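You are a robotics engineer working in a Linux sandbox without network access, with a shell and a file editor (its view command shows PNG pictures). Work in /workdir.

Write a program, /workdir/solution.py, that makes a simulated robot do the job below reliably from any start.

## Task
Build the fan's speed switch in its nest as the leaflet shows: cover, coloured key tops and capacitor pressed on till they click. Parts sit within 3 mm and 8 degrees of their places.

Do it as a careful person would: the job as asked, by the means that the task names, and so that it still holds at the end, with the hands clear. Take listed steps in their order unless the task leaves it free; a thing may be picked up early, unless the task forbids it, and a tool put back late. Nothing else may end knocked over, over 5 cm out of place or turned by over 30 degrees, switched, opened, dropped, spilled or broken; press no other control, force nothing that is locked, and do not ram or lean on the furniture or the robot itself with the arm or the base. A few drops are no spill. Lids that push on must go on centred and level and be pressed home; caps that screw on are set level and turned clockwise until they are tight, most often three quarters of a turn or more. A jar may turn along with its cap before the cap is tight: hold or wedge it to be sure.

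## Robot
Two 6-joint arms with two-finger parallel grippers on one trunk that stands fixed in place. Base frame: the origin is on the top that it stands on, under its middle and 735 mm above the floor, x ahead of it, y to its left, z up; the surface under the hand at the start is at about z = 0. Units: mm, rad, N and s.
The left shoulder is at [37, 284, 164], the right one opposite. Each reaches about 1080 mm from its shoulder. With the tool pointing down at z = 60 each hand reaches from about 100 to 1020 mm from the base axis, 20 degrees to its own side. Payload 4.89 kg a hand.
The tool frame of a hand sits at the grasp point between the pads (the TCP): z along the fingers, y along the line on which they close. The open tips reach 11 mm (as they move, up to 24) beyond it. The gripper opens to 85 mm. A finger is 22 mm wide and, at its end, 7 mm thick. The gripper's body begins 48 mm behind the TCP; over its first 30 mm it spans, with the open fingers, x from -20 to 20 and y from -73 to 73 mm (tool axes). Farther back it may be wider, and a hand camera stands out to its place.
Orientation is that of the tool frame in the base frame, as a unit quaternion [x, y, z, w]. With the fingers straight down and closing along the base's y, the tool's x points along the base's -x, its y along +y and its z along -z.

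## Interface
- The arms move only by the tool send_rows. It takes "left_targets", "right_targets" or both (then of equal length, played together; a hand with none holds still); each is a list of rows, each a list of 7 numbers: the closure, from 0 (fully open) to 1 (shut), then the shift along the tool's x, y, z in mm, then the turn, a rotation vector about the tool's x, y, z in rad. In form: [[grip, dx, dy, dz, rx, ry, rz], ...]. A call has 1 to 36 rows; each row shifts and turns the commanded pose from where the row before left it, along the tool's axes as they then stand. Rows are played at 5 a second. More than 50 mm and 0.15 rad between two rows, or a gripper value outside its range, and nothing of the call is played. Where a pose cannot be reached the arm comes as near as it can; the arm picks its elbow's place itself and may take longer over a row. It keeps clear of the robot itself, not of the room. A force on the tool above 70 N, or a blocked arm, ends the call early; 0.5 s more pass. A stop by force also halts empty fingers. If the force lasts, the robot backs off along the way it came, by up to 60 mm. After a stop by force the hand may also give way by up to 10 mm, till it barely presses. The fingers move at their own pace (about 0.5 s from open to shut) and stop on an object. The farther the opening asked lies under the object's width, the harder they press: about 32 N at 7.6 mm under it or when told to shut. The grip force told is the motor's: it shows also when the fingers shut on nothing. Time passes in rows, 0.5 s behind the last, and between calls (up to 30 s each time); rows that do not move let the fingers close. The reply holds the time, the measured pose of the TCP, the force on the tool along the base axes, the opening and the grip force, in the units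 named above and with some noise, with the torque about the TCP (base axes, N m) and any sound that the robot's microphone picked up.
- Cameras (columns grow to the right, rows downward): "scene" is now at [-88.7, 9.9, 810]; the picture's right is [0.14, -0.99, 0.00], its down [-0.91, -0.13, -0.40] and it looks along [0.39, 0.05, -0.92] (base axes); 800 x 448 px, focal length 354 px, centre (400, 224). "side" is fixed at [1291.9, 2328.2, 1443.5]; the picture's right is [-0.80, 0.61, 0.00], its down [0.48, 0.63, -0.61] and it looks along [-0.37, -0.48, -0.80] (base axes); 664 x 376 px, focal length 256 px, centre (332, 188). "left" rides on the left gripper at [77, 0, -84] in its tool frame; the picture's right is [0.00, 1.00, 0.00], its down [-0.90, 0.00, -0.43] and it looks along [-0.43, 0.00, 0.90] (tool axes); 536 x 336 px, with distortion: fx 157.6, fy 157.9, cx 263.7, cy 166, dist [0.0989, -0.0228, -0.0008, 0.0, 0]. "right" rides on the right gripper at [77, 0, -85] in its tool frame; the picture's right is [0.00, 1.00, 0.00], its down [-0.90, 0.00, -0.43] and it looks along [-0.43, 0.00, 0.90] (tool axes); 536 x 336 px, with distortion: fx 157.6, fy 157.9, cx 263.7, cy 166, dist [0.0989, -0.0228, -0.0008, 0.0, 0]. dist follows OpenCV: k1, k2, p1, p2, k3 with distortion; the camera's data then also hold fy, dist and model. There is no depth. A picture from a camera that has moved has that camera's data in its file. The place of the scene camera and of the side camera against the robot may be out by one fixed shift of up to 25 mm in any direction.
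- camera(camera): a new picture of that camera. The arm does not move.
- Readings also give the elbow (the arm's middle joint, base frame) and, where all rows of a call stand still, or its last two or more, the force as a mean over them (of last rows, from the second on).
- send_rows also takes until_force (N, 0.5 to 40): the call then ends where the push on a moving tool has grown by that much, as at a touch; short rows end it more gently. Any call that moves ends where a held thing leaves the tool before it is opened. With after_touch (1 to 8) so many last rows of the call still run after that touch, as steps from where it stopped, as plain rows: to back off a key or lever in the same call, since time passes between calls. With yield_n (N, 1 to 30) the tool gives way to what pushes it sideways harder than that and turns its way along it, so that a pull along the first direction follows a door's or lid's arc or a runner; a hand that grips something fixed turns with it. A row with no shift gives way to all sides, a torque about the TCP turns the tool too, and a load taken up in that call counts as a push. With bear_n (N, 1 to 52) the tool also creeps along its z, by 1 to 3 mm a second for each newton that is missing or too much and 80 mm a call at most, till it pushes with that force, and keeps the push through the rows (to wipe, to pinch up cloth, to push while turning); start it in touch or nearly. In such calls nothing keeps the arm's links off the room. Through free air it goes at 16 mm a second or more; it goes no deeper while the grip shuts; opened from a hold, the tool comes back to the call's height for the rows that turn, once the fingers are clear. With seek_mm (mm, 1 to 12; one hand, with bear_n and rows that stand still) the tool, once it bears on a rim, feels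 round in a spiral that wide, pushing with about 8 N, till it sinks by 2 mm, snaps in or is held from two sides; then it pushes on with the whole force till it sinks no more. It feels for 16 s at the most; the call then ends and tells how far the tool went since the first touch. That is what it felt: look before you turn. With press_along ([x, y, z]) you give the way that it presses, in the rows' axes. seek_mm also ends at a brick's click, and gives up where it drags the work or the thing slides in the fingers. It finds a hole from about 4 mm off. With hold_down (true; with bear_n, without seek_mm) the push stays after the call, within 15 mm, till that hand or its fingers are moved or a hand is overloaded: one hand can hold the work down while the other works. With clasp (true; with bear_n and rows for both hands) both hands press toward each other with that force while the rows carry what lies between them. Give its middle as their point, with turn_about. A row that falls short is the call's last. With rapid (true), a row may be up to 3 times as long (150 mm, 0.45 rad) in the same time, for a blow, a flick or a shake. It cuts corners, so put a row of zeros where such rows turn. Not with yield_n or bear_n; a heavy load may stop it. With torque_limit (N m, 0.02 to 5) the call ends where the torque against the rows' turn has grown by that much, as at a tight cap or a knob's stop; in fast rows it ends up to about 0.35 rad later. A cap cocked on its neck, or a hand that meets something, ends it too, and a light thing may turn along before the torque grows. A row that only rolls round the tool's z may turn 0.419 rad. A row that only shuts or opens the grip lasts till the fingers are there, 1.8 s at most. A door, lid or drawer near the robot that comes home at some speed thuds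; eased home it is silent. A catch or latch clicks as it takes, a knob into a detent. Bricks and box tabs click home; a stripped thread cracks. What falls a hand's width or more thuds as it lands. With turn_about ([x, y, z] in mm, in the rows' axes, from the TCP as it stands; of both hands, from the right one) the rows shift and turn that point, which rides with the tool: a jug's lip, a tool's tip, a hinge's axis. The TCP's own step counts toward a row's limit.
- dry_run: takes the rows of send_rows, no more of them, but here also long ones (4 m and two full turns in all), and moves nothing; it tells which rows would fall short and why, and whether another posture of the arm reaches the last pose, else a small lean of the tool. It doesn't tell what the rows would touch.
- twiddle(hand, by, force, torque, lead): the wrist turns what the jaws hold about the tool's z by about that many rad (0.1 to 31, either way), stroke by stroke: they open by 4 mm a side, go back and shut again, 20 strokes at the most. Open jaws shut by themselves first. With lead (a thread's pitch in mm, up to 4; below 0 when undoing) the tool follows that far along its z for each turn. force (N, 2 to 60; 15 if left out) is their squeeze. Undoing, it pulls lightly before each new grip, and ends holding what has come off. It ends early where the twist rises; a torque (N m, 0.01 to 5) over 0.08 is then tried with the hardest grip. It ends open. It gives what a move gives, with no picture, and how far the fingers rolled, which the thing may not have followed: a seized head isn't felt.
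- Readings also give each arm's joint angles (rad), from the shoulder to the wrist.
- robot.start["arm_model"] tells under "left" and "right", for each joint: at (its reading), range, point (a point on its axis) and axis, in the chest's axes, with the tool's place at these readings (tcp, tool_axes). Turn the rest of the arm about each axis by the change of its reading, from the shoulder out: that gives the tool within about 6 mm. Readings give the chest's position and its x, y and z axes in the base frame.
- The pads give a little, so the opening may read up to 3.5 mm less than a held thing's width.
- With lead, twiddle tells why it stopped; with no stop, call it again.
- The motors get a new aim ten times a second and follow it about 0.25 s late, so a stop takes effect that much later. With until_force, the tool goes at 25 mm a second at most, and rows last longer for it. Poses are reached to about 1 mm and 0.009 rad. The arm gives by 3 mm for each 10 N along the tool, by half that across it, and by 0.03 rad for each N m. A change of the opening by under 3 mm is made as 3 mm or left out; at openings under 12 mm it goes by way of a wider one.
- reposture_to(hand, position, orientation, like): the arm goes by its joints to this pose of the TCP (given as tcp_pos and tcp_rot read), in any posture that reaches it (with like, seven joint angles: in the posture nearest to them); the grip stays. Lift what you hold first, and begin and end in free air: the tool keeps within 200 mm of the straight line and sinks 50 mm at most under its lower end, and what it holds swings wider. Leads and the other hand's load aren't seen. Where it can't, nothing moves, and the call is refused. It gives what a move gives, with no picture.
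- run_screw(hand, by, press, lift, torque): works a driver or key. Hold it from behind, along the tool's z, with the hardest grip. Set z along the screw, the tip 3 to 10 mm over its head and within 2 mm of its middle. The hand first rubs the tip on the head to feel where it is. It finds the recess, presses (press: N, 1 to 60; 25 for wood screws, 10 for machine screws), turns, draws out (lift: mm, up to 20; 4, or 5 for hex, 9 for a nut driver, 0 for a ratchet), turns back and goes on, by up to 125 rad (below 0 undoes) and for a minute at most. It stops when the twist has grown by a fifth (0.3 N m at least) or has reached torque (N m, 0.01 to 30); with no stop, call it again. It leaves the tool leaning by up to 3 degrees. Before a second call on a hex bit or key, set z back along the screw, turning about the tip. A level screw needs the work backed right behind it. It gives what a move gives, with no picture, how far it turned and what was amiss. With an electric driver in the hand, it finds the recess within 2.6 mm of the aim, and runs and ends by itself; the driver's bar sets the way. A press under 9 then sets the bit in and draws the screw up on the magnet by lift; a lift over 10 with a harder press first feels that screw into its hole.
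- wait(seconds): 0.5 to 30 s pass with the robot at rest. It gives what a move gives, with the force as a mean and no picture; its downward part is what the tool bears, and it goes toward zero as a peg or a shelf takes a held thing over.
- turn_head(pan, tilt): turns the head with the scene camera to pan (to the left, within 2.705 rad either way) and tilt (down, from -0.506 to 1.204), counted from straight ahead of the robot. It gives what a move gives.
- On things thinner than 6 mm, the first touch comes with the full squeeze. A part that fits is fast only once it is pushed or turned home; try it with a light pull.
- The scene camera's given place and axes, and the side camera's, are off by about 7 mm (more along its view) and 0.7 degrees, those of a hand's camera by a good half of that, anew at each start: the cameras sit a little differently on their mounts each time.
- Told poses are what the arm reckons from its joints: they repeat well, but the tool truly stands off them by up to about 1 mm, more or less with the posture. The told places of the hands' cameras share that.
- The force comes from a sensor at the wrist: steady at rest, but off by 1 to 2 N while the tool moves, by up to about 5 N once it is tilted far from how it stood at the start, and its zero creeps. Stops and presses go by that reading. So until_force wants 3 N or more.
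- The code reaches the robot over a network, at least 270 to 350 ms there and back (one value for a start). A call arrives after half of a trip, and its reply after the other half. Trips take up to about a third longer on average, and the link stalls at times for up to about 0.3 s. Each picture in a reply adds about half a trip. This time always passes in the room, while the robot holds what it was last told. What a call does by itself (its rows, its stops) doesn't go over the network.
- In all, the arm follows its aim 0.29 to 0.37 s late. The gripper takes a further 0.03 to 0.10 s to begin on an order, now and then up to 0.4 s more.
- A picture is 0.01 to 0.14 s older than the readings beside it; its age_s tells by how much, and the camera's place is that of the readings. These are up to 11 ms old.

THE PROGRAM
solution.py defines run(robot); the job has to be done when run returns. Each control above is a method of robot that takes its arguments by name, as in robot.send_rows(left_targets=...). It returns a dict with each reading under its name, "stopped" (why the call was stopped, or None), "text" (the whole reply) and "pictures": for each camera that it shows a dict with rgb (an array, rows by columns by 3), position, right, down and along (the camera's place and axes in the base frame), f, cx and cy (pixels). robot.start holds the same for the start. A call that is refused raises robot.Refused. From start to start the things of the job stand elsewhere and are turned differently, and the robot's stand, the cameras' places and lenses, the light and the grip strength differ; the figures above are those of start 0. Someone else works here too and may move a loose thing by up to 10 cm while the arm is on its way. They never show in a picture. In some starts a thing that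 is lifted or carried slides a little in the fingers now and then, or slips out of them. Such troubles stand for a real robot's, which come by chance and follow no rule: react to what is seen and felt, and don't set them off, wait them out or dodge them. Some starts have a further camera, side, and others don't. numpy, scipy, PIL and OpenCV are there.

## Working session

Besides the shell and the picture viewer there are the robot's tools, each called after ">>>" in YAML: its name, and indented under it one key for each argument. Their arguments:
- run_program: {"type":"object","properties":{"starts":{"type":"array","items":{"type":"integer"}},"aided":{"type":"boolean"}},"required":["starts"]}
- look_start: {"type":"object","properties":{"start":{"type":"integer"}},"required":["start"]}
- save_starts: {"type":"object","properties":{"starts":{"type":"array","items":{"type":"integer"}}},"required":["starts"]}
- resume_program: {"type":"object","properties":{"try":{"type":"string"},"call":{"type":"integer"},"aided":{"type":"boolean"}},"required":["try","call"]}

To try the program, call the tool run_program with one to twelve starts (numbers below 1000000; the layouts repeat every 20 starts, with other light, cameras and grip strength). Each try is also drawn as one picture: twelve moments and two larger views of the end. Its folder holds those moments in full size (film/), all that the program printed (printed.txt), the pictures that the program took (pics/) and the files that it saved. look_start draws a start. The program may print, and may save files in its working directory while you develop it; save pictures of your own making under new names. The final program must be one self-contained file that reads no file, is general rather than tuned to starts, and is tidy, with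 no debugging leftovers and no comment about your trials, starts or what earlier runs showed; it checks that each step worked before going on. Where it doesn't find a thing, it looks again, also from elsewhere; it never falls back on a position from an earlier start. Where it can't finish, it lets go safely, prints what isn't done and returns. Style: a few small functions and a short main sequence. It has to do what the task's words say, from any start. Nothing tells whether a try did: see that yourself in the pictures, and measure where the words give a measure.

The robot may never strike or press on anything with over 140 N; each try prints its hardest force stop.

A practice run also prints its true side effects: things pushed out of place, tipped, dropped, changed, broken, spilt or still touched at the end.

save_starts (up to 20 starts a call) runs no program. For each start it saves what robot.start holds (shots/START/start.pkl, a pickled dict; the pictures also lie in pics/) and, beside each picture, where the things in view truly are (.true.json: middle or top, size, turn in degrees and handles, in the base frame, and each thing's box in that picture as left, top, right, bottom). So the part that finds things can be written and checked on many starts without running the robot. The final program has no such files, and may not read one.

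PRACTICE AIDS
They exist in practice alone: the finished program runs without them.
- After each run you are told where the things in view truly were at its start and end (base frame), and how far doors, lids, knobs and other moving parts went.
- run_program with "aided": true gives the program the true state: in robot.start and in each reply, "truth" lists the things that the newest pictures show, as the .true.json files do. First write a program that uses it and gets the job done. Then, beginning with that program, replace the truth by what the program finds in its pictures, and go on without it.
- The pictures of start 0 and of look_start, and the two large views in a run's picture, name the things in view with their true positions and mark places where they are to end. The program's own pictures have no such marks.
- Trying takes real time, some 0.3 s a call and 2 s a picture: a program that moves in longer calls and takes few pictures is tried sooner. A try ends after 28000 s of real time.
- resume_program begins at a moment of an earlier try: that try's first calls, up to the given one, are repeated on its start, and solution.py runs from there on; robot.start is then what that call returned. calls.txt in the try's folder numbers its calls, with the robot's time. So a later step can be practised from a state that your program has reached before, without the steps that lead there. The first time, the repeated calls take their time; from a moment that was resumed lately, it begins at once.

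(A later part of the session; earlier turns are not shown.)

```bash
cd /workdir; wc -l src/*; ls runs | tail -30
```

```text
   67 src/10_base.py
  117 src/20_arm.py
  146 src/30_view.py
  232 src/40_parts.py
  173 src/50_bench.py
  188 src/60_grasp.py
  144 src/70_fit.py
   47 src/99_dev.py
 1114 total
021_start109
021_start110
021_start112
021_start114
021_start115
022_start105
022_start108
022_start111
022_start113
022_start117
022_start122
022_start123
022_start124
022_start126
022_start130
022_start134
022_start135
023_start2
024_start118
024_start119
024_start120
024_start127
024_start128
024_start129
024_start142
024_start143
024_start144
024_start146
024_start155
024_start162
```

```bash
cd /workdir; cat src/10_base.py src/20_arm.py src/30_view.py
```

```text
"""Builds the fan's speed switch in its nest, guided by the two hand cameras and by touch.

Lengths are in mm and angles in degrees. A tool pose is the point between the shut fingertips
with a yaw and a pitch; at yaw 0 and pitch 0 the fingers point down and close along y.
"""
from collections import defaultdict, namedtuple
from itertools import islice

import cv2
import numpy as np
from scipy.optimize import least_squares
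from scipy.spatial import ConvexHull
from scipy.spatial.transform import Rotation

UP = np.array([0.0, 0.0, 1.0])
TIP = 24.4              # the shut fingertips' reach beyond the TCP
BOARD_TOP = 12.0
SOCKET_HOLES = np.array([[-9.0, -82.0, 27.0], [9.0, -82.0, 27.0]])      # in the housing's frame

Pose = namedtuple("Pose", "tip yaw pitch")


class Failed(Exception):
    """The job cannot go on."""


def turn(axis, angle):
    return Rotation.from_euler(axis, angle, degrees=True).as_matrix()


def heading(yaw):
    return turn("z", yaw)[:, 0]


def azimuth(vector):
    return np.degrees(np.arctan2(vector[1], vector[0]))


def wrap(angle):
    return (angle + 180) % 360 - 180


def tool_axes(pose):
    return turn("z", pose.yaw) @ np.diag([-1.0, 1.0, -1.0]) @ turn("y", pose.pitch)


def tcp_of(pose):
    return pose.tip - TIP * tool_axes(pose)[:, 2]


def at_height(pose, z):
    return pose._replace(tip=np.array([pose.tip[0], pose.tip[1], z]))


class Frame:
    """An upright frame: the housing's, with its origin on the table under the housing's middle."""

    def __init__(self, origin, yaw):
        self.origin, self.yaw = np.array(origin, float), yaw

    def world(self, points):
        return np.asarray(points, float) @ turn("z", self.yaw).T + self.origin

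    def local(self, points):
        return (np.asarray(points, float) - self.origin) @ turn("z", self.yaw)


# ---------------------------------------------------------------- the arms

class Arm:
    """One arm with its gripper and camera. `pose` is what it was last told, `tip` where it is."""

    def __init__(self, robot, name):
        self.robot, self.name = robot, name
        self.side = 1 if name == "left" else -1
        self.base = np.array([60.0, 420.0 * self.side, 0.0])
        self.clicked = False
        self.read(robot.start)
        self.pose = self.measured_pose()
        self.opening = self.gap
        self.mount = None       # the camera's place and tilt on the hand
        self.site = None        # the housing's frame as this arm sees it

    def read(self, reply):
        self.tcp = np.array(reply[self.name + "_tcp_pos"], float)
        self.axes = Rotation.from_quat(reply[self.name + "_tcp_rot"]).as_matrix()
        self.tip = self.tcp + TIP * self.axes[:, 2]
        self.force = np.array(reply[self.name + "_ft_force"], float)
        self.torque = np.array(reply[self.name + "_wrist_torque"], float)
        self.gap = reply[self.name + "_finger_gap"]
        self.clicked |= any(line.startswith("heard") and "snap" in line for line in reply.get("text", "").splitlines())

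    def measured_pose(self):
        yaw = azimuth(self.axes[:, 1]) - 90
        return Pose(self.tip, wrap(yaw), np.degrees(np.arcsin(self.axes[2, 0])))

    def rows(self, poses, opening, stride, swing=8.0, dwell=0):
        """Rows that lead from the commanded pose through the given ones, and so many more that stand still."""
        rows, last, closure = [], self.pose, max(1 - opening / 85, 0)
        for goal in poses:
            start, shift = last, np.linalg.norm(tcp_of(goal) - tcp_of(last))
            angle = np.hypot(goal.yaw - last.yaw, goal.pitch - last.pitch)
            count = int(np.ceil(max(shift / stride, angle / swing) - 1e-6))
            for share in np.linspace(0, 1, count + 1)[1:]:
                step = Pose(*(a + share * (b - a) for a, b in zip(start, goal)))
                back = tool_axes(last).T
                spin = Rotation.from_matrix(back @ tool_axes(step)).as_rotvec()
                rows.append([closure, *(back @ (tcp_of(step) - tcp_of(last))), *spin])
                last = step
        rows += [[closure] + [0] * 6] * max(dwell, not rows)
        return [[float(value) for value in row] for row in rows]

    def play(self, *poses, stride=40.0, dwell=0, **options):
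        """Goes through the poses; False if the arm was stopped on the way."""
        rows = self.rows(poses, self.opening, stride, dwell=dwell)
        for first in range(0, len(rows), 36):
            reply = self.robot.send_rows(**{self.name + "_targets": rows[first:first + 36]}, **options)
            self.read(reply)
            note(self, reply)  #DEV
            if reply["stopped"]:
                pose = self.measured_pose()
                turned = pose._replace(yaw=self.pose.yaw + wrap(pose.yaw - self.pose.yaw))
                self.pose = turned if poses[-1][1:] != self.pose[1:] else self.pose._replace(tip=self.tip)
                return False
        self.pose = poses[-1]
        return True

    def move(self, *poses, **options):
        """The same in free air, where the readings show how far the arm's aim has crept."""
        arrived = self.play(*poses, **options)
        self.pose = self.pose._replace(tip=0.4 * self.pose.tip + 0.6 * self.tip)
        return arrived

    def facing(self, pose):
        """The same pose, with its yaw counted so that the wrist turns least from pointing away from the base."""
        outward = azimuth(pose.tip - self.base)
        return pose._replace(yaw=outward + wrap(pose.yaw - outward))

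    def ascent(self, pose, z):
        """The poses from a pose up to a height. Close to its base the arm has to draw outward first."""
        offset = (pose.tip - self.base)[:2]
        out = pose._replace(tip=pose.tip + max(0, 122 - np.linalg.norm(offset)) * (heading(azimuth(offset)) + UP))
        return [pose, out, at_height(out, max(z, out.tip[2]))]

    def may_reach(self, pose):
        """Whether fingertips, camera and wrist keep off the arm's base, and the forearm off the table."""
        points = pose.tip + np.array([[0, 0, 0], [88, 0, -110], [0, 0, -266]]) @ tool_axes(pose).T
        back = points[2] - pose.tip
        droop = np.arctan2(-back @ heading(azimuth(points[2] - self.base)), back[2])
        return ((np.linalg.norm((points - self.base)[:, :2], axis=1) > (88, 100, 225)).all()
                and (droop < 0.2 or points[2, 2] - 100 * np.sin(droop) > 125))

    def can_reach(self, *poses, opening=None):
        rows = self.rows(poses, opening or self.opening, stride=120.0, swing=30.0)
        try:
            text = self.robot.dry_run(**{self.name + "_targets": rows})["text"]
            if "every row is in reach" not in text: log("    no reach", self.name, poses[-1].tip, "%.0f %.0f" % poses[-1][1:], [l for l in text.split("\n") if not l.startswith(("t:", "left_", "right_", "chest", "head")) and "joints allow" not in l], level=2)  #DEV
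            return "every row is in reach" in text
        except self.robot.Refused:
            return False

    @property
    def holding(self):
        return self.opening == 0 and self.gap > 1

    def jaws(self, opening):
        self.opening = opening
        self.play(self.pose)

    def rise(self, by):
        self.move(*self.ascent(self.pose, self.pose.tip[2] + by), stride=8)

    def touch(self, *poses, stride=1.0, force=3.0):
        """Creeps through the poses till the tool meets something; True if it does."""
        return not self.play(*poses, stride=stride, until_force=force)

    def look(self):
        view = View(self.robot.camera(camera=self.name)["pictures"][self.name], self.tcp, self.tip)
        if self.mount is None:
            self.mount = view.told_mount()
        keep(self, view)  #DEV
        return view.mounted(self.mount)


# ---------------------------------------------------------------- pictures

class View:
    """A hand camera's picture, with the log of its colours and the place it was taken from."""

    def __init__(self, picture, tcp, tip):
        self.picture, self.tcp, self.tip = picture, tcp, tip
        self.told_axes = Rotation.from_matrix(np.array([picture[key] for key in ("right", "down", "along")]).T).as_matrix()
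        self.log = np.log(picture["rgb"].astype(np.float32) + 8)
        self.focal = np.array([picture["f"], picture.get("fy", picture["f"])])
        self.centre = np.array([picture["cx"], picture["cy"]])
        self.distortion = np.array(picture.get("dist", [0] * 5), float)

    def told_mount(self):
        return np.r_[(self.picture["position"] - self.tcp) @ self.told_axes, 0, 0, 0]

    def mounted(self, mount):
        self.origin = self.tcp + self.told_axes @ mount[:3]
        self.axes = self.told_axes @ Rotation.from_rotvec(mount[3:], degrees=True).as_matrix()
        return self

    def pixel(self, points):
        seen = (points - self.origin) @ self.axes
        x, y = (np.clip(seen[..., i] / np.maximum(seen[..., 2], 1), -1.9, 1.9) for i in (0, 1))
        k1, k2, p1, p2, k3 = self.distortion
        r2 = np.minimum(x * x + y * y, 3.6)
        gain = 1 + r2 * (k1 + r2 * (k2 + r2 * k3))
        bent = np.stack([x * gain + 2 * p1 * x * y + p2 * (r2 + 2 * x * x),
                         y * gain + 2 * p2 * x * y + p1 * (r2 + 2 * y * y)], -1)
        return bent * self.focal + self.centre

    def floor(self, pixels, z):
        """Where the pixels' rays meet the level z, as x and y."""
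        bent = (pixels - self.centre) / self.focal
        rays = cv2.undistortPoints(bent.reshape(-1, 1, 2), np.eye(3), self.distortion).reshape(bent.shape)
        rays = rays @ self.axes[:, :2].T + self.axes[:, 2]
        return self.origin[:2] + rays[..., :2] * (z - self.origin[2]) / np.minimum(rays[..., 2:], -1e-3)

    def unhidden(self, pixels):
        """Which of the pixels lie in the picture and clear of the shut fingers."""
        u, v = np.moveaxis(pixels, -1, 0)
        height, width = self.log.shape[:2]
        tip_u, tip_v = self.pixel(self.tip)
        return (u > 1) & (u < width - 2) & (v > 1) & (v < tip_v - 13 + np.clip(1.2 * (abs(u - tip_u) - 16), 0, 30))

    def shows(self, points):
        return self.unhidden(self.pixel(points)).all()

    def sample(self, image, points):
        """The image's values where a two-dimensional array of points shows."""
        return cv2.remap(image, self.pixel(points).astype(np.float32), None, cv2.INTER_CUBIC)


def plane_grid(centre, yaw, size, step):
    """Points of a level rectangle; the first index runs along its x, the second along its y."""
    x, y = (np.arange(-round(side / 2 / step), round(side / 2 / step) + 1) * step for side in size)
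    flat = np.stack(np.broadcast_arrays(x[:, None], y[None, :], 0.0), -1)
    return flat @ turn("z", yaw).T + centre


def peak(scores):
    """The place of an array's greatest value, to a fraction of an index."""
    best = np.array(np.unravel_index(scores.argmax(), scores.shape))
    place = best.astype(float)
    for axis, step in enumerate(np.eye(scores.ndim, dtype=int)):
        if 0 < best[axis] < scores.shape[axis] - 1:
            low, top, high = (scores[tuple(best + k * step)] for k in (-1, 0, 1))
            place[axis] += 0.5 * (high - low) / max(2 * top - low - high, 1e-9)
    return place


# ---------------------------------------------------------------- finding the housing

def spot_housing(view, around):
    """The housing's rough frame in a picture and how well its top view matches."""
    x, y = np.moveaxis(plane_grid(np.zeros(3), 0, (100, 220), 2.0), -1, 0)[:2]
    sketch = np.zeros(x.shape, np.float32)
    sketch[(abs(x) < 38) & (abs(y) < 49) | (abs(x) < 19) & (y > -108) & (y < 68)] = -0.6
    sketch[(abs(x) < 25) & (abs(y) < 56) | (abs(x) < 19) & (y > -95) & (y < 0)] = -1.3
    sketch[(abs(x) < 18) & (abs(y + 82) < 9)] = 0.4
    best = (-1.0, None)
    for yaw in range(-180, 180, 4):
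        grid = plane_grid(np.array([*around[:2], 24.0]), yaw, (420, 540), 2.0)
        match = cv2.matchTemplate(view.sample(view.log[..., 1], grid), sketch, cv2.TM_CCOEFF_NORMED)
        if match.max() > best[0]:
            row, column = np.unravel_index(match.argmax(), match.shape)
            best = (match.max(), Frame(grid[row + len(x) // 2, column + x.shape[1] // 2] * [1, 1, 0], yaw))
    return best


def socket_holes(view, site, reach=9.0):
    """The pixels of the socket's two holes, or None where they do not show."""
    step = 0.25
    grid = plane_grid(site.world(SOCKET_HOLES.mean(0)), site.yaw, (40 + 2 * reach, 24 + 2 * reach), step)
    bright = view.sample(np.exp(view.log).mean(2), grid)
    dents = cv2.morphologyEx(bright, cv2.MORPH_BLACKHAT, cv2.getStructuringElement(cv2.MORPH_ELLIPSE, (33, 33)))
    dents = cv2.GaussianBlur(dents, (0, 0), 1.2 / step) / bright.max()
    ground = cv2.blur(bright, (41, 41)) / bright.max()
    half, slack, edge = round(9 / step), round(1.5 / step), round(11 / step)
    spread = cv2.dilate(dents * ground ** 2, np.ones((2 * slack + 1,) * 2))
    pairs = np.minimum(np.roll(spread, half, 0), np.roll(spread, -half, 0))[edge + half:-edge - half, edge:-edge]
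    row, column = np.array(np.unravel_index(cv2.blur(pairs, (slack, slack)).argmax(), pairs.shape)) + [edge + half, edge]
    found = []
    for top in (row - half - 2 * slack, row + half - 2 * slack):
        window = dents[top:top + 4 * slack + 1, column - 2 * slack:column + 2 * slack + 1]
        along, across = peak(window) * step
        found.append(grid[top, column - 2 * slack] + turn("z", site.yaw) @ [along, across, 0])
        if window.max() < 0.04:
            return None
    return view.pixel(np.array(found)) if abs(np.linalg.norm(found[1] - found[0]) - 18) < 1.5 else None


def calibrate(views, site, mount):
    """The camera's true mount and the socket's place at its known height, from the holes in several pictures."""
    seen = [(view, socket_holes(view, site)) for view in views]
    seen = [(view, holes) for view, holes in seen if holes is not None]

    def misfit(guess):
        holes = Frame([*guess[6:8], site.origin[2]], guess[8]).world(SOCKET_HOLES)
        errors = [(view.mounted(guess[:6]).pixel(holes) - pixels).ravel() for view, pixels in seen]
        return np.concatenate(errors + [(guess[:6] - mount) * [0.02, 0.02, 0.02, 0.15, 0.15, 0.15]])

    if len(seen) < 5:
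        return None
    fit = least_squares(misfit, np.r_[mount, site.origin[:2], site.yaw], loss="cauchy", f_scale=0.3)
    if np.median(abs(fit.fun)) > 0.4:
        return None
    mount, site = fit.x[:6], Frame([*fit.x[6:8], site.origin[2]], fit.x[8])
    return mount, square_up([view.mounted(mount) for view in views], site)


def square_up(views, site):
    """Turns the frame about the socket until the nest's long edges run along it."""
    yaws = site.yaw + np.arange(-3, 3.01, 0.25)
    sharpness = np.zeros(len(yaws))
    for view in views:
        for index, yaw in enumerate(yaws):
            grid = plane_grid(site.world([0, 0, 20]), yaw, (100, 80), 0.25)
            if view.shows(grid[::100, ::80]):
                profile = view.sample(view.log[..., 1], grid).mean(1)
                sharpness[index] += np.sum(np.diff(profile) ** 2)
    yaw = yaws[0] + 0.25 * peak(sharpness)[0]
    socket = SOCKET_HOLES.mean(0)
    return Frame(site.world(socket) - turn("z", yaw) @ socket, yaw)
```

```bash
cd /workdir; cat src/40_parts.py src/50_bench.py
```

```text
# ---------------------------------------------------------------- the parts

def block(x, y, z):
    return np.array([[a, b, c] for a in x for b in y for c in z], float)


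def drum(diameter, z, x=0.0, y=0.0):
    angles = np.radians(np.arange(0, 360, 22.5))
    return np.array([[x + diameter / 2 * np.cos(a), y + diameter / 2 * np.sin(a), c] for a in angles for c in z])


# A kind of part, upright as in the switch and about its middle: its colour against the wood, its convex
# pieces, the marks that stand out from that colour, the tilts in which it can rest and the turn that
# leaves it looking the same.
Kind = namedtuple("Kind", "name tint pieces marks rests period width hold shade", defaults=[(-9, 9)])
GREY, BRASS, CYAN = (-0.17, 0.28), (0.05, -0.35), (-1.4, 0.4)
STANDING = (("x", 0),)
STRIP = [block((-1, 1), (y, y + 35), (-7, 7)) for y in (-52.5, -17.5, 17.5)]
KEY = [drum(19, (-6.5, 6.5))]
KEY_RESTS = STANDING + (("y", 90),)

CONTACT = Kind("contact strip", BRASS, STRIP, [], STANDING + (("y", 90),), 180, 2, 7)
LATCH = Kind("latch bar", GREY, STRIP, [(piece, 0.3) for piece in STRIP] + [(piece[1::2], 1.2) for piece in STRIP],
             STANDING + (("y", 90),), 180, 2, 7)
SPRING = Kind("spring", GREY, [drum(10, (-12, 12))], [], STANDING + (("y", 90),), 0, 10, 16)
PLUNGER = Kind("plunger", GREY, [drum(15.5, (-17, -3)), drum(10, (-3, 10)), drum(6, (10, 17))], [],
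               STANDING + (("y", 102),), 0, 10, 17)
COVER = Kind("cover", CYAN,
             [block(x, y, z) for y in ((-56, 0), (0, 56))
              for x, z in (((-25, 25), (10.5, 13.25)), ((-25, -22.5), (-13.25, 13)), ((22.5, 25), (-13.25, 13)))],
             [(block((17.8, 20.8), (-50, 50), (13.25,)), 0.1)] + [(drum(11.8, (13.25,), 0, y), 0.3) for y in (-36, -12, 12, 36)],
             STANDING + (("y", 90), ("y", -90), ("y", 180)), 360, 50, 12.5)
KEYS = [Kind(name + " key top", tint, KEY, [], KEY_RESTS, 0, 19, 3, (0.05, 9) if tint == GREY else (-9, 9)) for name, tint in
        (("red", (0.8, 0.15)), ("white", GREY), ("yellow", (0.03, -0.85)), ("green", (-0.75, -0.2)))]
CAPACITOR = Kind("capacitor", GREY, [block((-18, 18), (-8, 8), (-13, 13))],
                 [(drum(2.5, (-21, -13), x), -1.5) for x in (-9, 9)], (("x", 90), ("y", 90), ("x", 180)), 180, 36, 12, (-9, -0.2))
KINDS = [CONTACT, LATCH, *[SPRING] * 4, *[PLUNGER] * 4, COVER, *KEYS, CAPACITOR]

# What stands fixed on the board, in the housing's frame.
HOUSING = [block((-38, 38), (-56, 56), (0, 22)), block((-19, 19), (-108, 68), (0, 22)),
           block((-25, 25), (-56, 56), (0, 46)), block((-18, 18), (-91, -73), (0, 27))]
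HOLDERS = {CONTACT.name: (15, 190), LATCH.name: (70, 190)}
FIXTURES = ([block((x - 8, x + 8), (y + end - 6, y + end + 6), (0, 23)) for x, y in HOLDERS.values() for end in (-43.5, 43.5)]
            + [drum(7, (0, 22), -85, y) for y in (150, 200, 250, 300)] + [block((22, 58), (311, 329), (0, 23))])
BOARD = block((-160, 160), (-420, 420), (0, BOARD_TOP))
LABEL = block((-160, -130), (-55, 55), (BOARD_TOP,))
LEAFLET_FOOT = block((172, 215), (-240, 240), (0, 10))
LEAFLET = np.vstack([LEAFLET_FOOT, block((350, 380), (-240, 240), (270,))])


class Thing:
    """A part where it lies: one of its resting tilts, turned by a yaw, with its middle at `centre`."""

    def __init__(self, kind, rest, yaw, xy, ground):
        self.kind, self.rest, self.yaw, self.ground = kind, rest, yaw, ground
        self.axes = turn("z", yaw) @ turn(*rest)
        self.centre = np.array([*xy[:2], ground - (np.vstack(kind.pieces) @ self.axes[2]).min()])
        self.upright = rest[1] == 0

    def placed(self, points):
        return points @ self.axes.T + self.centre

    def pieces(self):
        return [self.placed(piece) for piece in self.kind.pieces]

    def outline(self):
        return self.placed(np.vstack(self.kind.pieces + [mark for mark, _ in self.kind.marks]))


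def ground_at(site, xy):
    x, y, _ = site.local([*xy[:2], 0])
    return site.origin[2] + (BOARD_TOP if abs(x) < 160 and abs(y) < 420 else 0.0)


# ---------------------------------------------------------------- finding the parts

def paint(view, layers, corner, size, fine=4):
    """Draws convex pieces, each with its shade, as the view would show them in a window."""
    canvas = np.zeros((size[1] * fine, size[0] * fine), np.float32)
    for points, shade in layers:
        outline = ((view.pixel(points) - corner + 0.5) * fine - 0.5) * 16
        cv2.fillConvexPoly(canvas, cv2.convexHull(outline.round().astype(np.int32)), shade, shift=4)
    return cv2.resize(canvas, tuple(size), interpolation=cv2.INTER_AREA)


def cut(image, corner, size):
    """A window of an image, with zeros beyond its border."""
    return cv2.warpAffine(image, np.float32([[1, 0, -corner[0]], [0, 1, -corner[1]]]), tuple(size), flags=cv2.INTER_NEAREST)


class Stains:
    """Where a picture's colours differ from the wood around them, apart from what is already explained."""

    def __init__(self, view, known):
        self.view = view
        self.size = view.log.shape[1::-1]
        red, green, blue = cv2.split(cv2.GaussianBlur(view.log, (0, 0), 0.6))
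        self.near, self.wide = (np.dstack([relief(red - green, window), relief(blue - green, window)]) for window in (61, 161))
        self.light = 2 * relief((green - 4.4) / 2, 61)
        self.pixels = np.stack(np.meshgrid(*map(np.arange, self.size)), -1)
        self.open = view.unhidden(self.pixels).astype(np.float32)
        self.explain(known)

    def explain(self, pieces):
        covered = paint(self.view, [(piece, 1) for piece in pieces], (0, 0), self.size, 1)
        self.open *= 1 - cv2.dilate(covered, np.ones((3, 3)))

    def of(self, tint, black=False):
        """1 where the picture has the tint and 0 on bare wood."""
        change = self.wide if tint == CYAN else self.near
        unit = np.float32(np.divide(tint, np.dot(tint, tint)))
        along, across = change @ unit, abs(change[..., 0] * unit[1] - change[..., 1] * unit[0])
        stain = along - np.clip(across - 0.4 * abs(along) - 0.15, 0, np.maximum(along, 0))
        if black:
            dark = (-self.light - 0.45) / 0.6
            stain = np.minimum(np.where(dark > 0.3, np.maximum(stain, dark), stain), 0.8)
        return np.clip(stain, -1.2, 1.2) * self.open


def relief(image, window):
    """How far an image of values near zero stands above its median in a window."""
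    levels = np.clip(image * 100 + 128.5, 0, 255).astype(np.uint8)
    return image - (cv2.medianBlur(levels, window) - np.float32(128)) / 100


def sketch(view, thing):
    """A thing as a view would show it among the stains, and the corner and size of its window."""
    facing = (view.origin - thing.centre) @ thing.axes[:, 2] > 0
    drawing = [(piece, 1) for piece in thing.pieces()]
    marks = [(thing.placed(mark), shade) for mark, shade in thing.kind.marks]
    drawing = drawing + marks if facing else marks + drawing
    outline = view.pixel(np.vstack([points for points, _ in drawing]))
    corner = np.floor(outline.min(0)).astype(int) - 4
    size = np.ceil(outline.max(0)).astype(int) + 5 - corner
    return cv2.GaussianBlur(paint(view, drawing, corner, size), (0, 0), 0.8), corner, size


def match(layers, thing, reach):
    """The shift that lays a thing best on the stains, and the score there."""
    grid = plane_grid(thing.centre, 0, (2 * reach, 2 * reach), reach / 10)
    overlap, area = np.zeros((2, *grid.shape[:2]))
    for stains, image in layers:
        shape, corner, size = sketch(stains.view, thing)
        shifts = stains.view.pixel(grid) - stains.view.pixel(thing.centre)
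        margin = int(abs(shifts).max()) + 3
        for total, source, pattern in ((overlap, image, shape), (area, stains.open + 0.1, shape ** 2)):
            sums = cv2.matchTemplate(cut(source, corner - margin, size + 2 * margin), pattern, cv2.TM_CCORR)
            total += cv2.remap(sums, (shifts + margin).astype(np.float32), None, cv2.INTER_CUBIC)
    scores = overlap / np.sqrt(abs(area) + 1)
    return (peak(scores) - 10) * reach / 10, scores.max()


def likeness(layers, thing):
    """How well a thing accounts for the stains in and around its outline: 1 at best."""
    sums = []
    for stains, image in layers:
        shape, corner, size = sketch(stains.view, thing)
        around = cv2.dilate(np.float32(abs(shape) > 0.3), cv2.getStructuringElement(cv2.MORPH_ELLIPSE, (9, 9)))
        seen, shape = cut(image, corner, size) * around, shape * (0.3 + 0.7 * cut(stains.open, corner, size))
        sums.append([np.sum(seen * shape), np.linalg.norm(seen) * np.linalg.norm(shape), np.sum(shape ** 2),
                     np.sum(cut(stains.light, corner, size) * shape ** 2)])
    overlap, most, area, light = np.sum(sums, 0) + 1e-6
    thing.depth, thing.light = overlap / area, light / area  #DEV
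    darkest, lightest = thing.kind.shade
    doubt = max(0, 0.35 - overlap / area) * 3 + max(0, darkest - light / area, light / area - lightest) * 0.4
    return overlap / most - doubt - (0 if thing.rest == thing.kind.rests[0] else 0.025)


def fit(layers, kind, rest, xy, site):
    """The best pose near xy for a kind of part in one of its rests."""
    radius = np.linalg.norm(np.vstack(kind.pieces), axis=1).max()
    period = kind.period if rest[1] == 0 else 360
    step = np.degrees(7 / radius)
    yaws = np.linspace(0, period, int(period / step) + 1, endpoint=False)
    for reach in (8 + 0.4 * radius, 5, 2, 1):
        results = [match(layers, Thing(kind, rest, yaw, xy, ground_at(site, xy)), reach) for yaw in yaws]
        scores = np.array([score for _, score in results])
        xy, yaw = xy + results[scores.argmax()][0], np.interp(peak(scores)[0], range(len(yaws)), yaws)
        step /= 3
        yaws = yaw + step * np.arange(-2, 3) if period else yaws
    thing = Thing(kind, rest, yaw, xy, ground_at(site, xy))
    score, holder = likeness(layers, thing), HOLDERS.get(kind.name)
    if holder and thing.upright and np.linalg.norm((site.local(thing.centre)[:2] - holder) * (5, 1)) < 20:
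        thing, score = Thing(kind, rest, site.yaw, site.world([*holder, 0]), thing.ground), score + 0.15
        likeness(layers, thing)  #DEV
    thing.likeness = score
    return thing


def strongest_stain(all_stains, tint, wanted):
    """The most marked unexplained spot of a tint: its strength, its picture and its pixel."""
    spots = []
    for stains in all_stains:
        strength = cv2.GaussianBlur(stains.of(tint), (0, 0), 1.8) * wanted[stains] * stains.open
        spots.append((strength.max(), stains, np.unravel_index(strength.argmax(), strength.shape)))
    return max(spots, key=lambda spot: spot[0])


def find_things(views, site, known, kinds, centre, radius):
    """The loose parts of the given kinds that the views show within a radius."""
    known = [site.world(piece) for piece in known + [LABEL, LEAFLET_FOOT]] + [drum(165, (0, 120), 60, y) for y in (-420, 420)]
    all_stains = [Stains(view, known) for view in views]
    floor = {stains: stains.view.floor(stains.pixels, 18.0) for stains in all_stains}
    wanted = {stains: (np.linalg.norm(xy - centre[:2], axis=-1) < radius) & (abs(xy[..., 1]) < 500) & (xy[..., 0] > 70)
              & (site.local(np.dstack([xy, xy[..., 0]]))[..., 0] < 168) for stains, xy in floor.items()}
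    things = []
    for tint in sorted({kind.tint for kind in kinds}, key=lambda tint: -np.hypot(*tint)):
        for _ in range(12 + 2 * sum(kind.tint == tint for kind in kinds)):
            if tint != GREY and any(thing.kind.tint == tint for thing in things):
                break
            strength, stains, spot = strongest_stain(all_stains, tint, wanted)
            if strength < (0.28 if tint in (GREY, BRASS) else 0.45):
                break
            labels = cv2.connectedComponents((stains.of(tint) > 0.4 * strength).astype(np.uint8))[1]
            blob = (labels == labels[spot]) & (labels > 0) | (np.hypot(*np.moveaxis(stains.pixels - spot[::-1], -1, 0)) < 3)
            xy = np.median(floor[stains][blob], axis=0)
            showing = [other for other in all_stains if other.view.shows(np.array([*xy, 18.0]))] or [stains]
            fits = []
            for kind in {kind.name: kind for kind in kinds if kind.tint == tint}.values():
                layers = [(other, other.of(tint, kind is CAPACITOR)) for other in showing]
                fits += [fit(layers, kind, rest, xy, site) for rest in kind.rests]
            thing = max(fits, key=lambda thing: thing.likeness)
            if thing.likeness > 0.72:
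                things.append(thing)
                for other in all_stains:
                    other.explain(thing.pieces())
            log("    seed", xy, "n", len(layers), [(t.kind.name[:6], t.rest[1], round(float(t.likeness), 2)) for t in sorted(fits, key=lambda t: -t.likeness)[:3]], thing.centre, round(thing.yaw), "d %.2f L %.2f" % (thing.depth, thing.light), level=2)  #DEV
            if stains.open[spot]:
                wanted[stains] &= ~blob
    return things


# ---------------------------------------------------------------- the bench

def solid(points):
    """The faces of the room that a convex piece takes up, down to the table."""
    return ConvexHull(np.vstack([points, points * [1, 1, 0] - 5 * UP])).equations


def hand_points(pose, opening):
    """Points on the hand's outside."""
    finger = [[x, opening / 2 + y * (7 + min(6, -1.2 * z)), z]
              for x in np.linspace(-11, 11, 7) for y in (0, 0.33, 0.67, 1) for z in (0, -2.5, -5, -9, -14, -20, -27, -35)]
    knuckle = [[x, opening / 2 + y, z] for x in (-18, -6, 6, 18) for y in (5, 15, 25, 35) for z in (-45, -58)]
    body = [[x, y, -70] for x in (-21, 0, 21) for y in np.linspace(0, 73, 8)]
    half = np.array(finger + knuckle + body)
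    camera = block(np.linspace(50, 100, 5), np.linspace(-26, 26, 5), (-95, -130))
    return pose.tip + np.vstack([half, half * [1, -1, 1], drum(90, (-105, -135, -170, -210)), camera]) @ tool_axes(pose).T


def clearance(points, solids):
    return min((points @ faces[:, :3].T + faces[:, 3]).max(1).min() for faces in solids)


class Bench:
    """The two arms, the housing and what is known of the loose parts."""

    def __init__(self, robot):
        self.arms = [Arm(robot, "left"), Arm(robot, "right")]
        self.active = None
        self.site = None
        self.built = list(HOUSING)      # the switch so far, in the housing's frame
        self.wanted = list(KINDS)
        self.things = []
        self.barred = []                # poses that the hand has failed to get to

    def pieces(self, but=None):
        fixed = [self.site.world(piece) for piece in self.built + FIXTURES]
        return fixed + [piece for thing in self.things if thing is not but for piece in thing.pieces()]

    def room_for_hand(self, near, but=None):
        """A function that tells by how much the hand's points clear the things near a place."""
        pieces = [piece for piece in self.pieces(but) if np.linalg.norm(piece - near, axis=1).min() < 240]
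        solids = [solid(piece) for piece in pieces + [self.site.world(LEAFLET)]]
        return lambda hand: clearance(hand, solids)

    def is_barred(self, pose):
        return any(np.linalg.norm(pose.tip - old.tip) < 3 and abs(wrap(pose.yaw - old.yaw)) < 10 for old in self.barred)

    def way(self, arm, pose, hang=0.0):
        """The poses that lead an arm, with a load that hangs so far below its tips, over everything to a pose."""
        top = max([50.0] + [piece[:, 2].max() for piece in (self.pieces() if self.site else [])])
        z = top + hang + 12 + 11 * np.sin(np.radians(max(abs(pose.pitch), abs(arm.pose.pitch))))
        return arm.ascent(arm.pose, z) + arm.ascent(pose, z)[::-1]

    def travel(self, arm, pose, opening):
        """Brings the empty hand to a pose, setting its jaws once they are clear of everything."""
        way = self.way(arm, pose)
        if opening != arm.opening and way[2].tip[2] > arm.pose.tip[2] + 5:
            arm.move(*way[:3])
        arm.opening = opening
        return arm.move(*self.way(arm, pose))

    def use(self, arm):
        """Gets the other arm out of the way."""
        if self.active not in (arm, None):
            self.park(self.active)
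        self.active = arm

    def park(self, arm):
        arm.move(*self.way(arm, Pose(np.array([400.0, 400.0 * arm.side, 250.0]), 0, 0)))

    def view_from(self, arm, pose):
        """A picture from a pose, or none if the arm cannot get there."""
        self.use(arm)
        if not arm.can_reach(*self.way(arm, pose)):
            log("  no view", arm.name, pose)  #DEV
            return []
        self.travel(arm, pose, 0)
        return [arm.look()]

    def update(self, views, centre, radius):
        """Replaces what is known of the parts within a radius by what the views show."""
        def inside(thing):
            return np.linalg.norm(thing.centre[:2] - centre[:2]) < radius
        found = find_things(views, self.active.site, self.built, self.wanted, centre, radius + 25)
        self.things = [thing for thing in self.things if not inside(thing)] + list(filter(inside, found))

    def survey(self, shift=0.0):
        views = []
        for arm in sorted(self.arms, key=lambda arm: arm is not self.active):
            for x, y, pitch in ((400, 110, 8), (215, 110, 15), (225, 300, 22), (290, 400, 15), (400, 330, 8)):
                views += self.view_from(arm, camera_at([x + shift, (y - 2 * shift) * arm.side, 235 + shift], 0, pitch))
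        self.update(views, self.site.origin, 900)

    def arm_for(self, place):
        """The arm on a place's side; near the middle, the one that is at work."""
        return max(self.arms, key=lambda arm: arm.side * place[1] + 120 * (arm is self.active))

    def inspect(self, place):
        """Takes a close look at a place from two sides."""
        arm = self.arm_for(place)
        distance, yaw = np.linalg.norm((place - arm.base)[:2]), azimuth(place - arm.base)
        pitch = np.interp(distance, (170, 290), (25, 0))
        views = []
        for back, aside in ((5, 45), (45, -45)):
            spot = arm.base + turn("z", yaw) @ [max(distance - back, 150), aside, 175 + pitch]
            views += self.view_from(arm, camera_at(spot, yaw, pitch))
        if views:
            self.update(views, place, 75)

    def locate(self, kind):
        """The part of this kind that is nearest to the housing, as a close look has just shown it."""
        for shift in (0, 25, 50, None):
            for _ in range(4):
                known = [thing.centre for thing in self.things if thing.kind is kind]
                if not known:
                    break
                place = min(known, key=lambda centre: np.linalg.norm(centre - self.site.origin))
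                self.inspect(place)
                near = [thing for thing in self.things if thing.kind is kind and np.linalg.norm(thing.centre - place) < 30]
                if near:
                    return min(near, key=lambda thing: np.linalg.norm(thing.centre - place))
            if shift is None:
                raise Failed(f"the {kind.name} is nowhere to be seen")
            self.survey(shift)

    def free_spots(self, radius):
        """Places on the board near the housing with so much room round them, the best first."""
        solids = [solid(piece) for piece in self.pieces()]
        spots = self.site.world([[x, y, BOARD_TOP] for x in range(-115, 130, 15) for y in range(-300, 301, 20)])
        rooms = np.min([(spots @ faces[:, :3].T + faces[:, 3])[:, abs(faces[:, 2]) < 0.5].max(1) for faces in solids], 0)
        rooms = np.minimum(rooms, 165 - abs(self.site.local(spots)[:, 0]))
        costs = 5 * np.maximum(radius - rooms, 0) + 0.3 * np.linalg.norm(spots - self.site.origin, axis=1)
        costs += np.maximum(300 - np.min([np.linalg.norm(spots - arm.base, axis=1) for arm in self.arms], 0), 0)
        costs += 100 * (clearance_each(spots, self.site.world(LABEL)) < 25)
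        return spots[np.argsort(costs)]


def clearance_each(points, piece):
    faces = solid(piece)
    return (points @ faces[:, :3].T + faces[:, 3]).max(1)


def camera_at(place, yaw, pitch):
    """The pose that brings the hand's camera to a place."""
    pose = Pose(np.array(place, float), yaw, pitch)
    return pose._replace(tip=pose.tip - tool_axes(pose) @ [77, 0, -85 - TIP])


def find_housing(bench, arm):
    """Finds the housing with an arm's camera, and from it how that camera sits on the hand."""
    for x, y in ((300, 0), (260, 120), (340, -120), (400, 200 * arm.side)):
        views = bench.view_from(arm, camera_at([x, y, 300], 0, 8))
        score, site = spot_housing(views[0], np.array([x + 40, y])) if views else (0, None)
        if score < 0.7:
            continue
        socket = Pose(site.world(SOCKET_HOLES.mean(0)), site.yaw, 0)
        arm.move(*bench.way(arm, at_height(socket, 55)))
        if not arm.touch(at_height(socket, 10), stride=2.5):
            continue
        site.origin[2] = arm.tip[2] - socket.tip[2]
        for yaw, pitch, ahead, aside, z in ((0, 0, 40, 0, 190), (0, 0, 50, 70, 85), (0, 25, 30, -50, 55), (0, -25, 0, 0, 55),
                                            (-90, 0, 70, 30, 70), (-90, 0, -5, 0, 60), (45, 0, 50, 0, 130),
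                                            (90, 0, 0, 0, 50), (90, 0, 82, 0, 62), (90, 0, 120, 0, 130)):
            tip = site.world([0, -82, z]) + turn("z", site.yaw + yaw) @ [ahead, aside, 0]
            views += bench.view_from(arm, Pose(tip, site.yaw + yaw, pitch))
        result = calibrate(views, site, arm.mount)
        if result:
            arm.mount, arm.site = result
            log(arm.name, "site", arm.site.origin, round(arm.site.yaw, 2), "mount", arm.mount - views[0].told_mount())  #DEV
            return arm.site
    raise Failed("the housing is nowhere to be seen")
```

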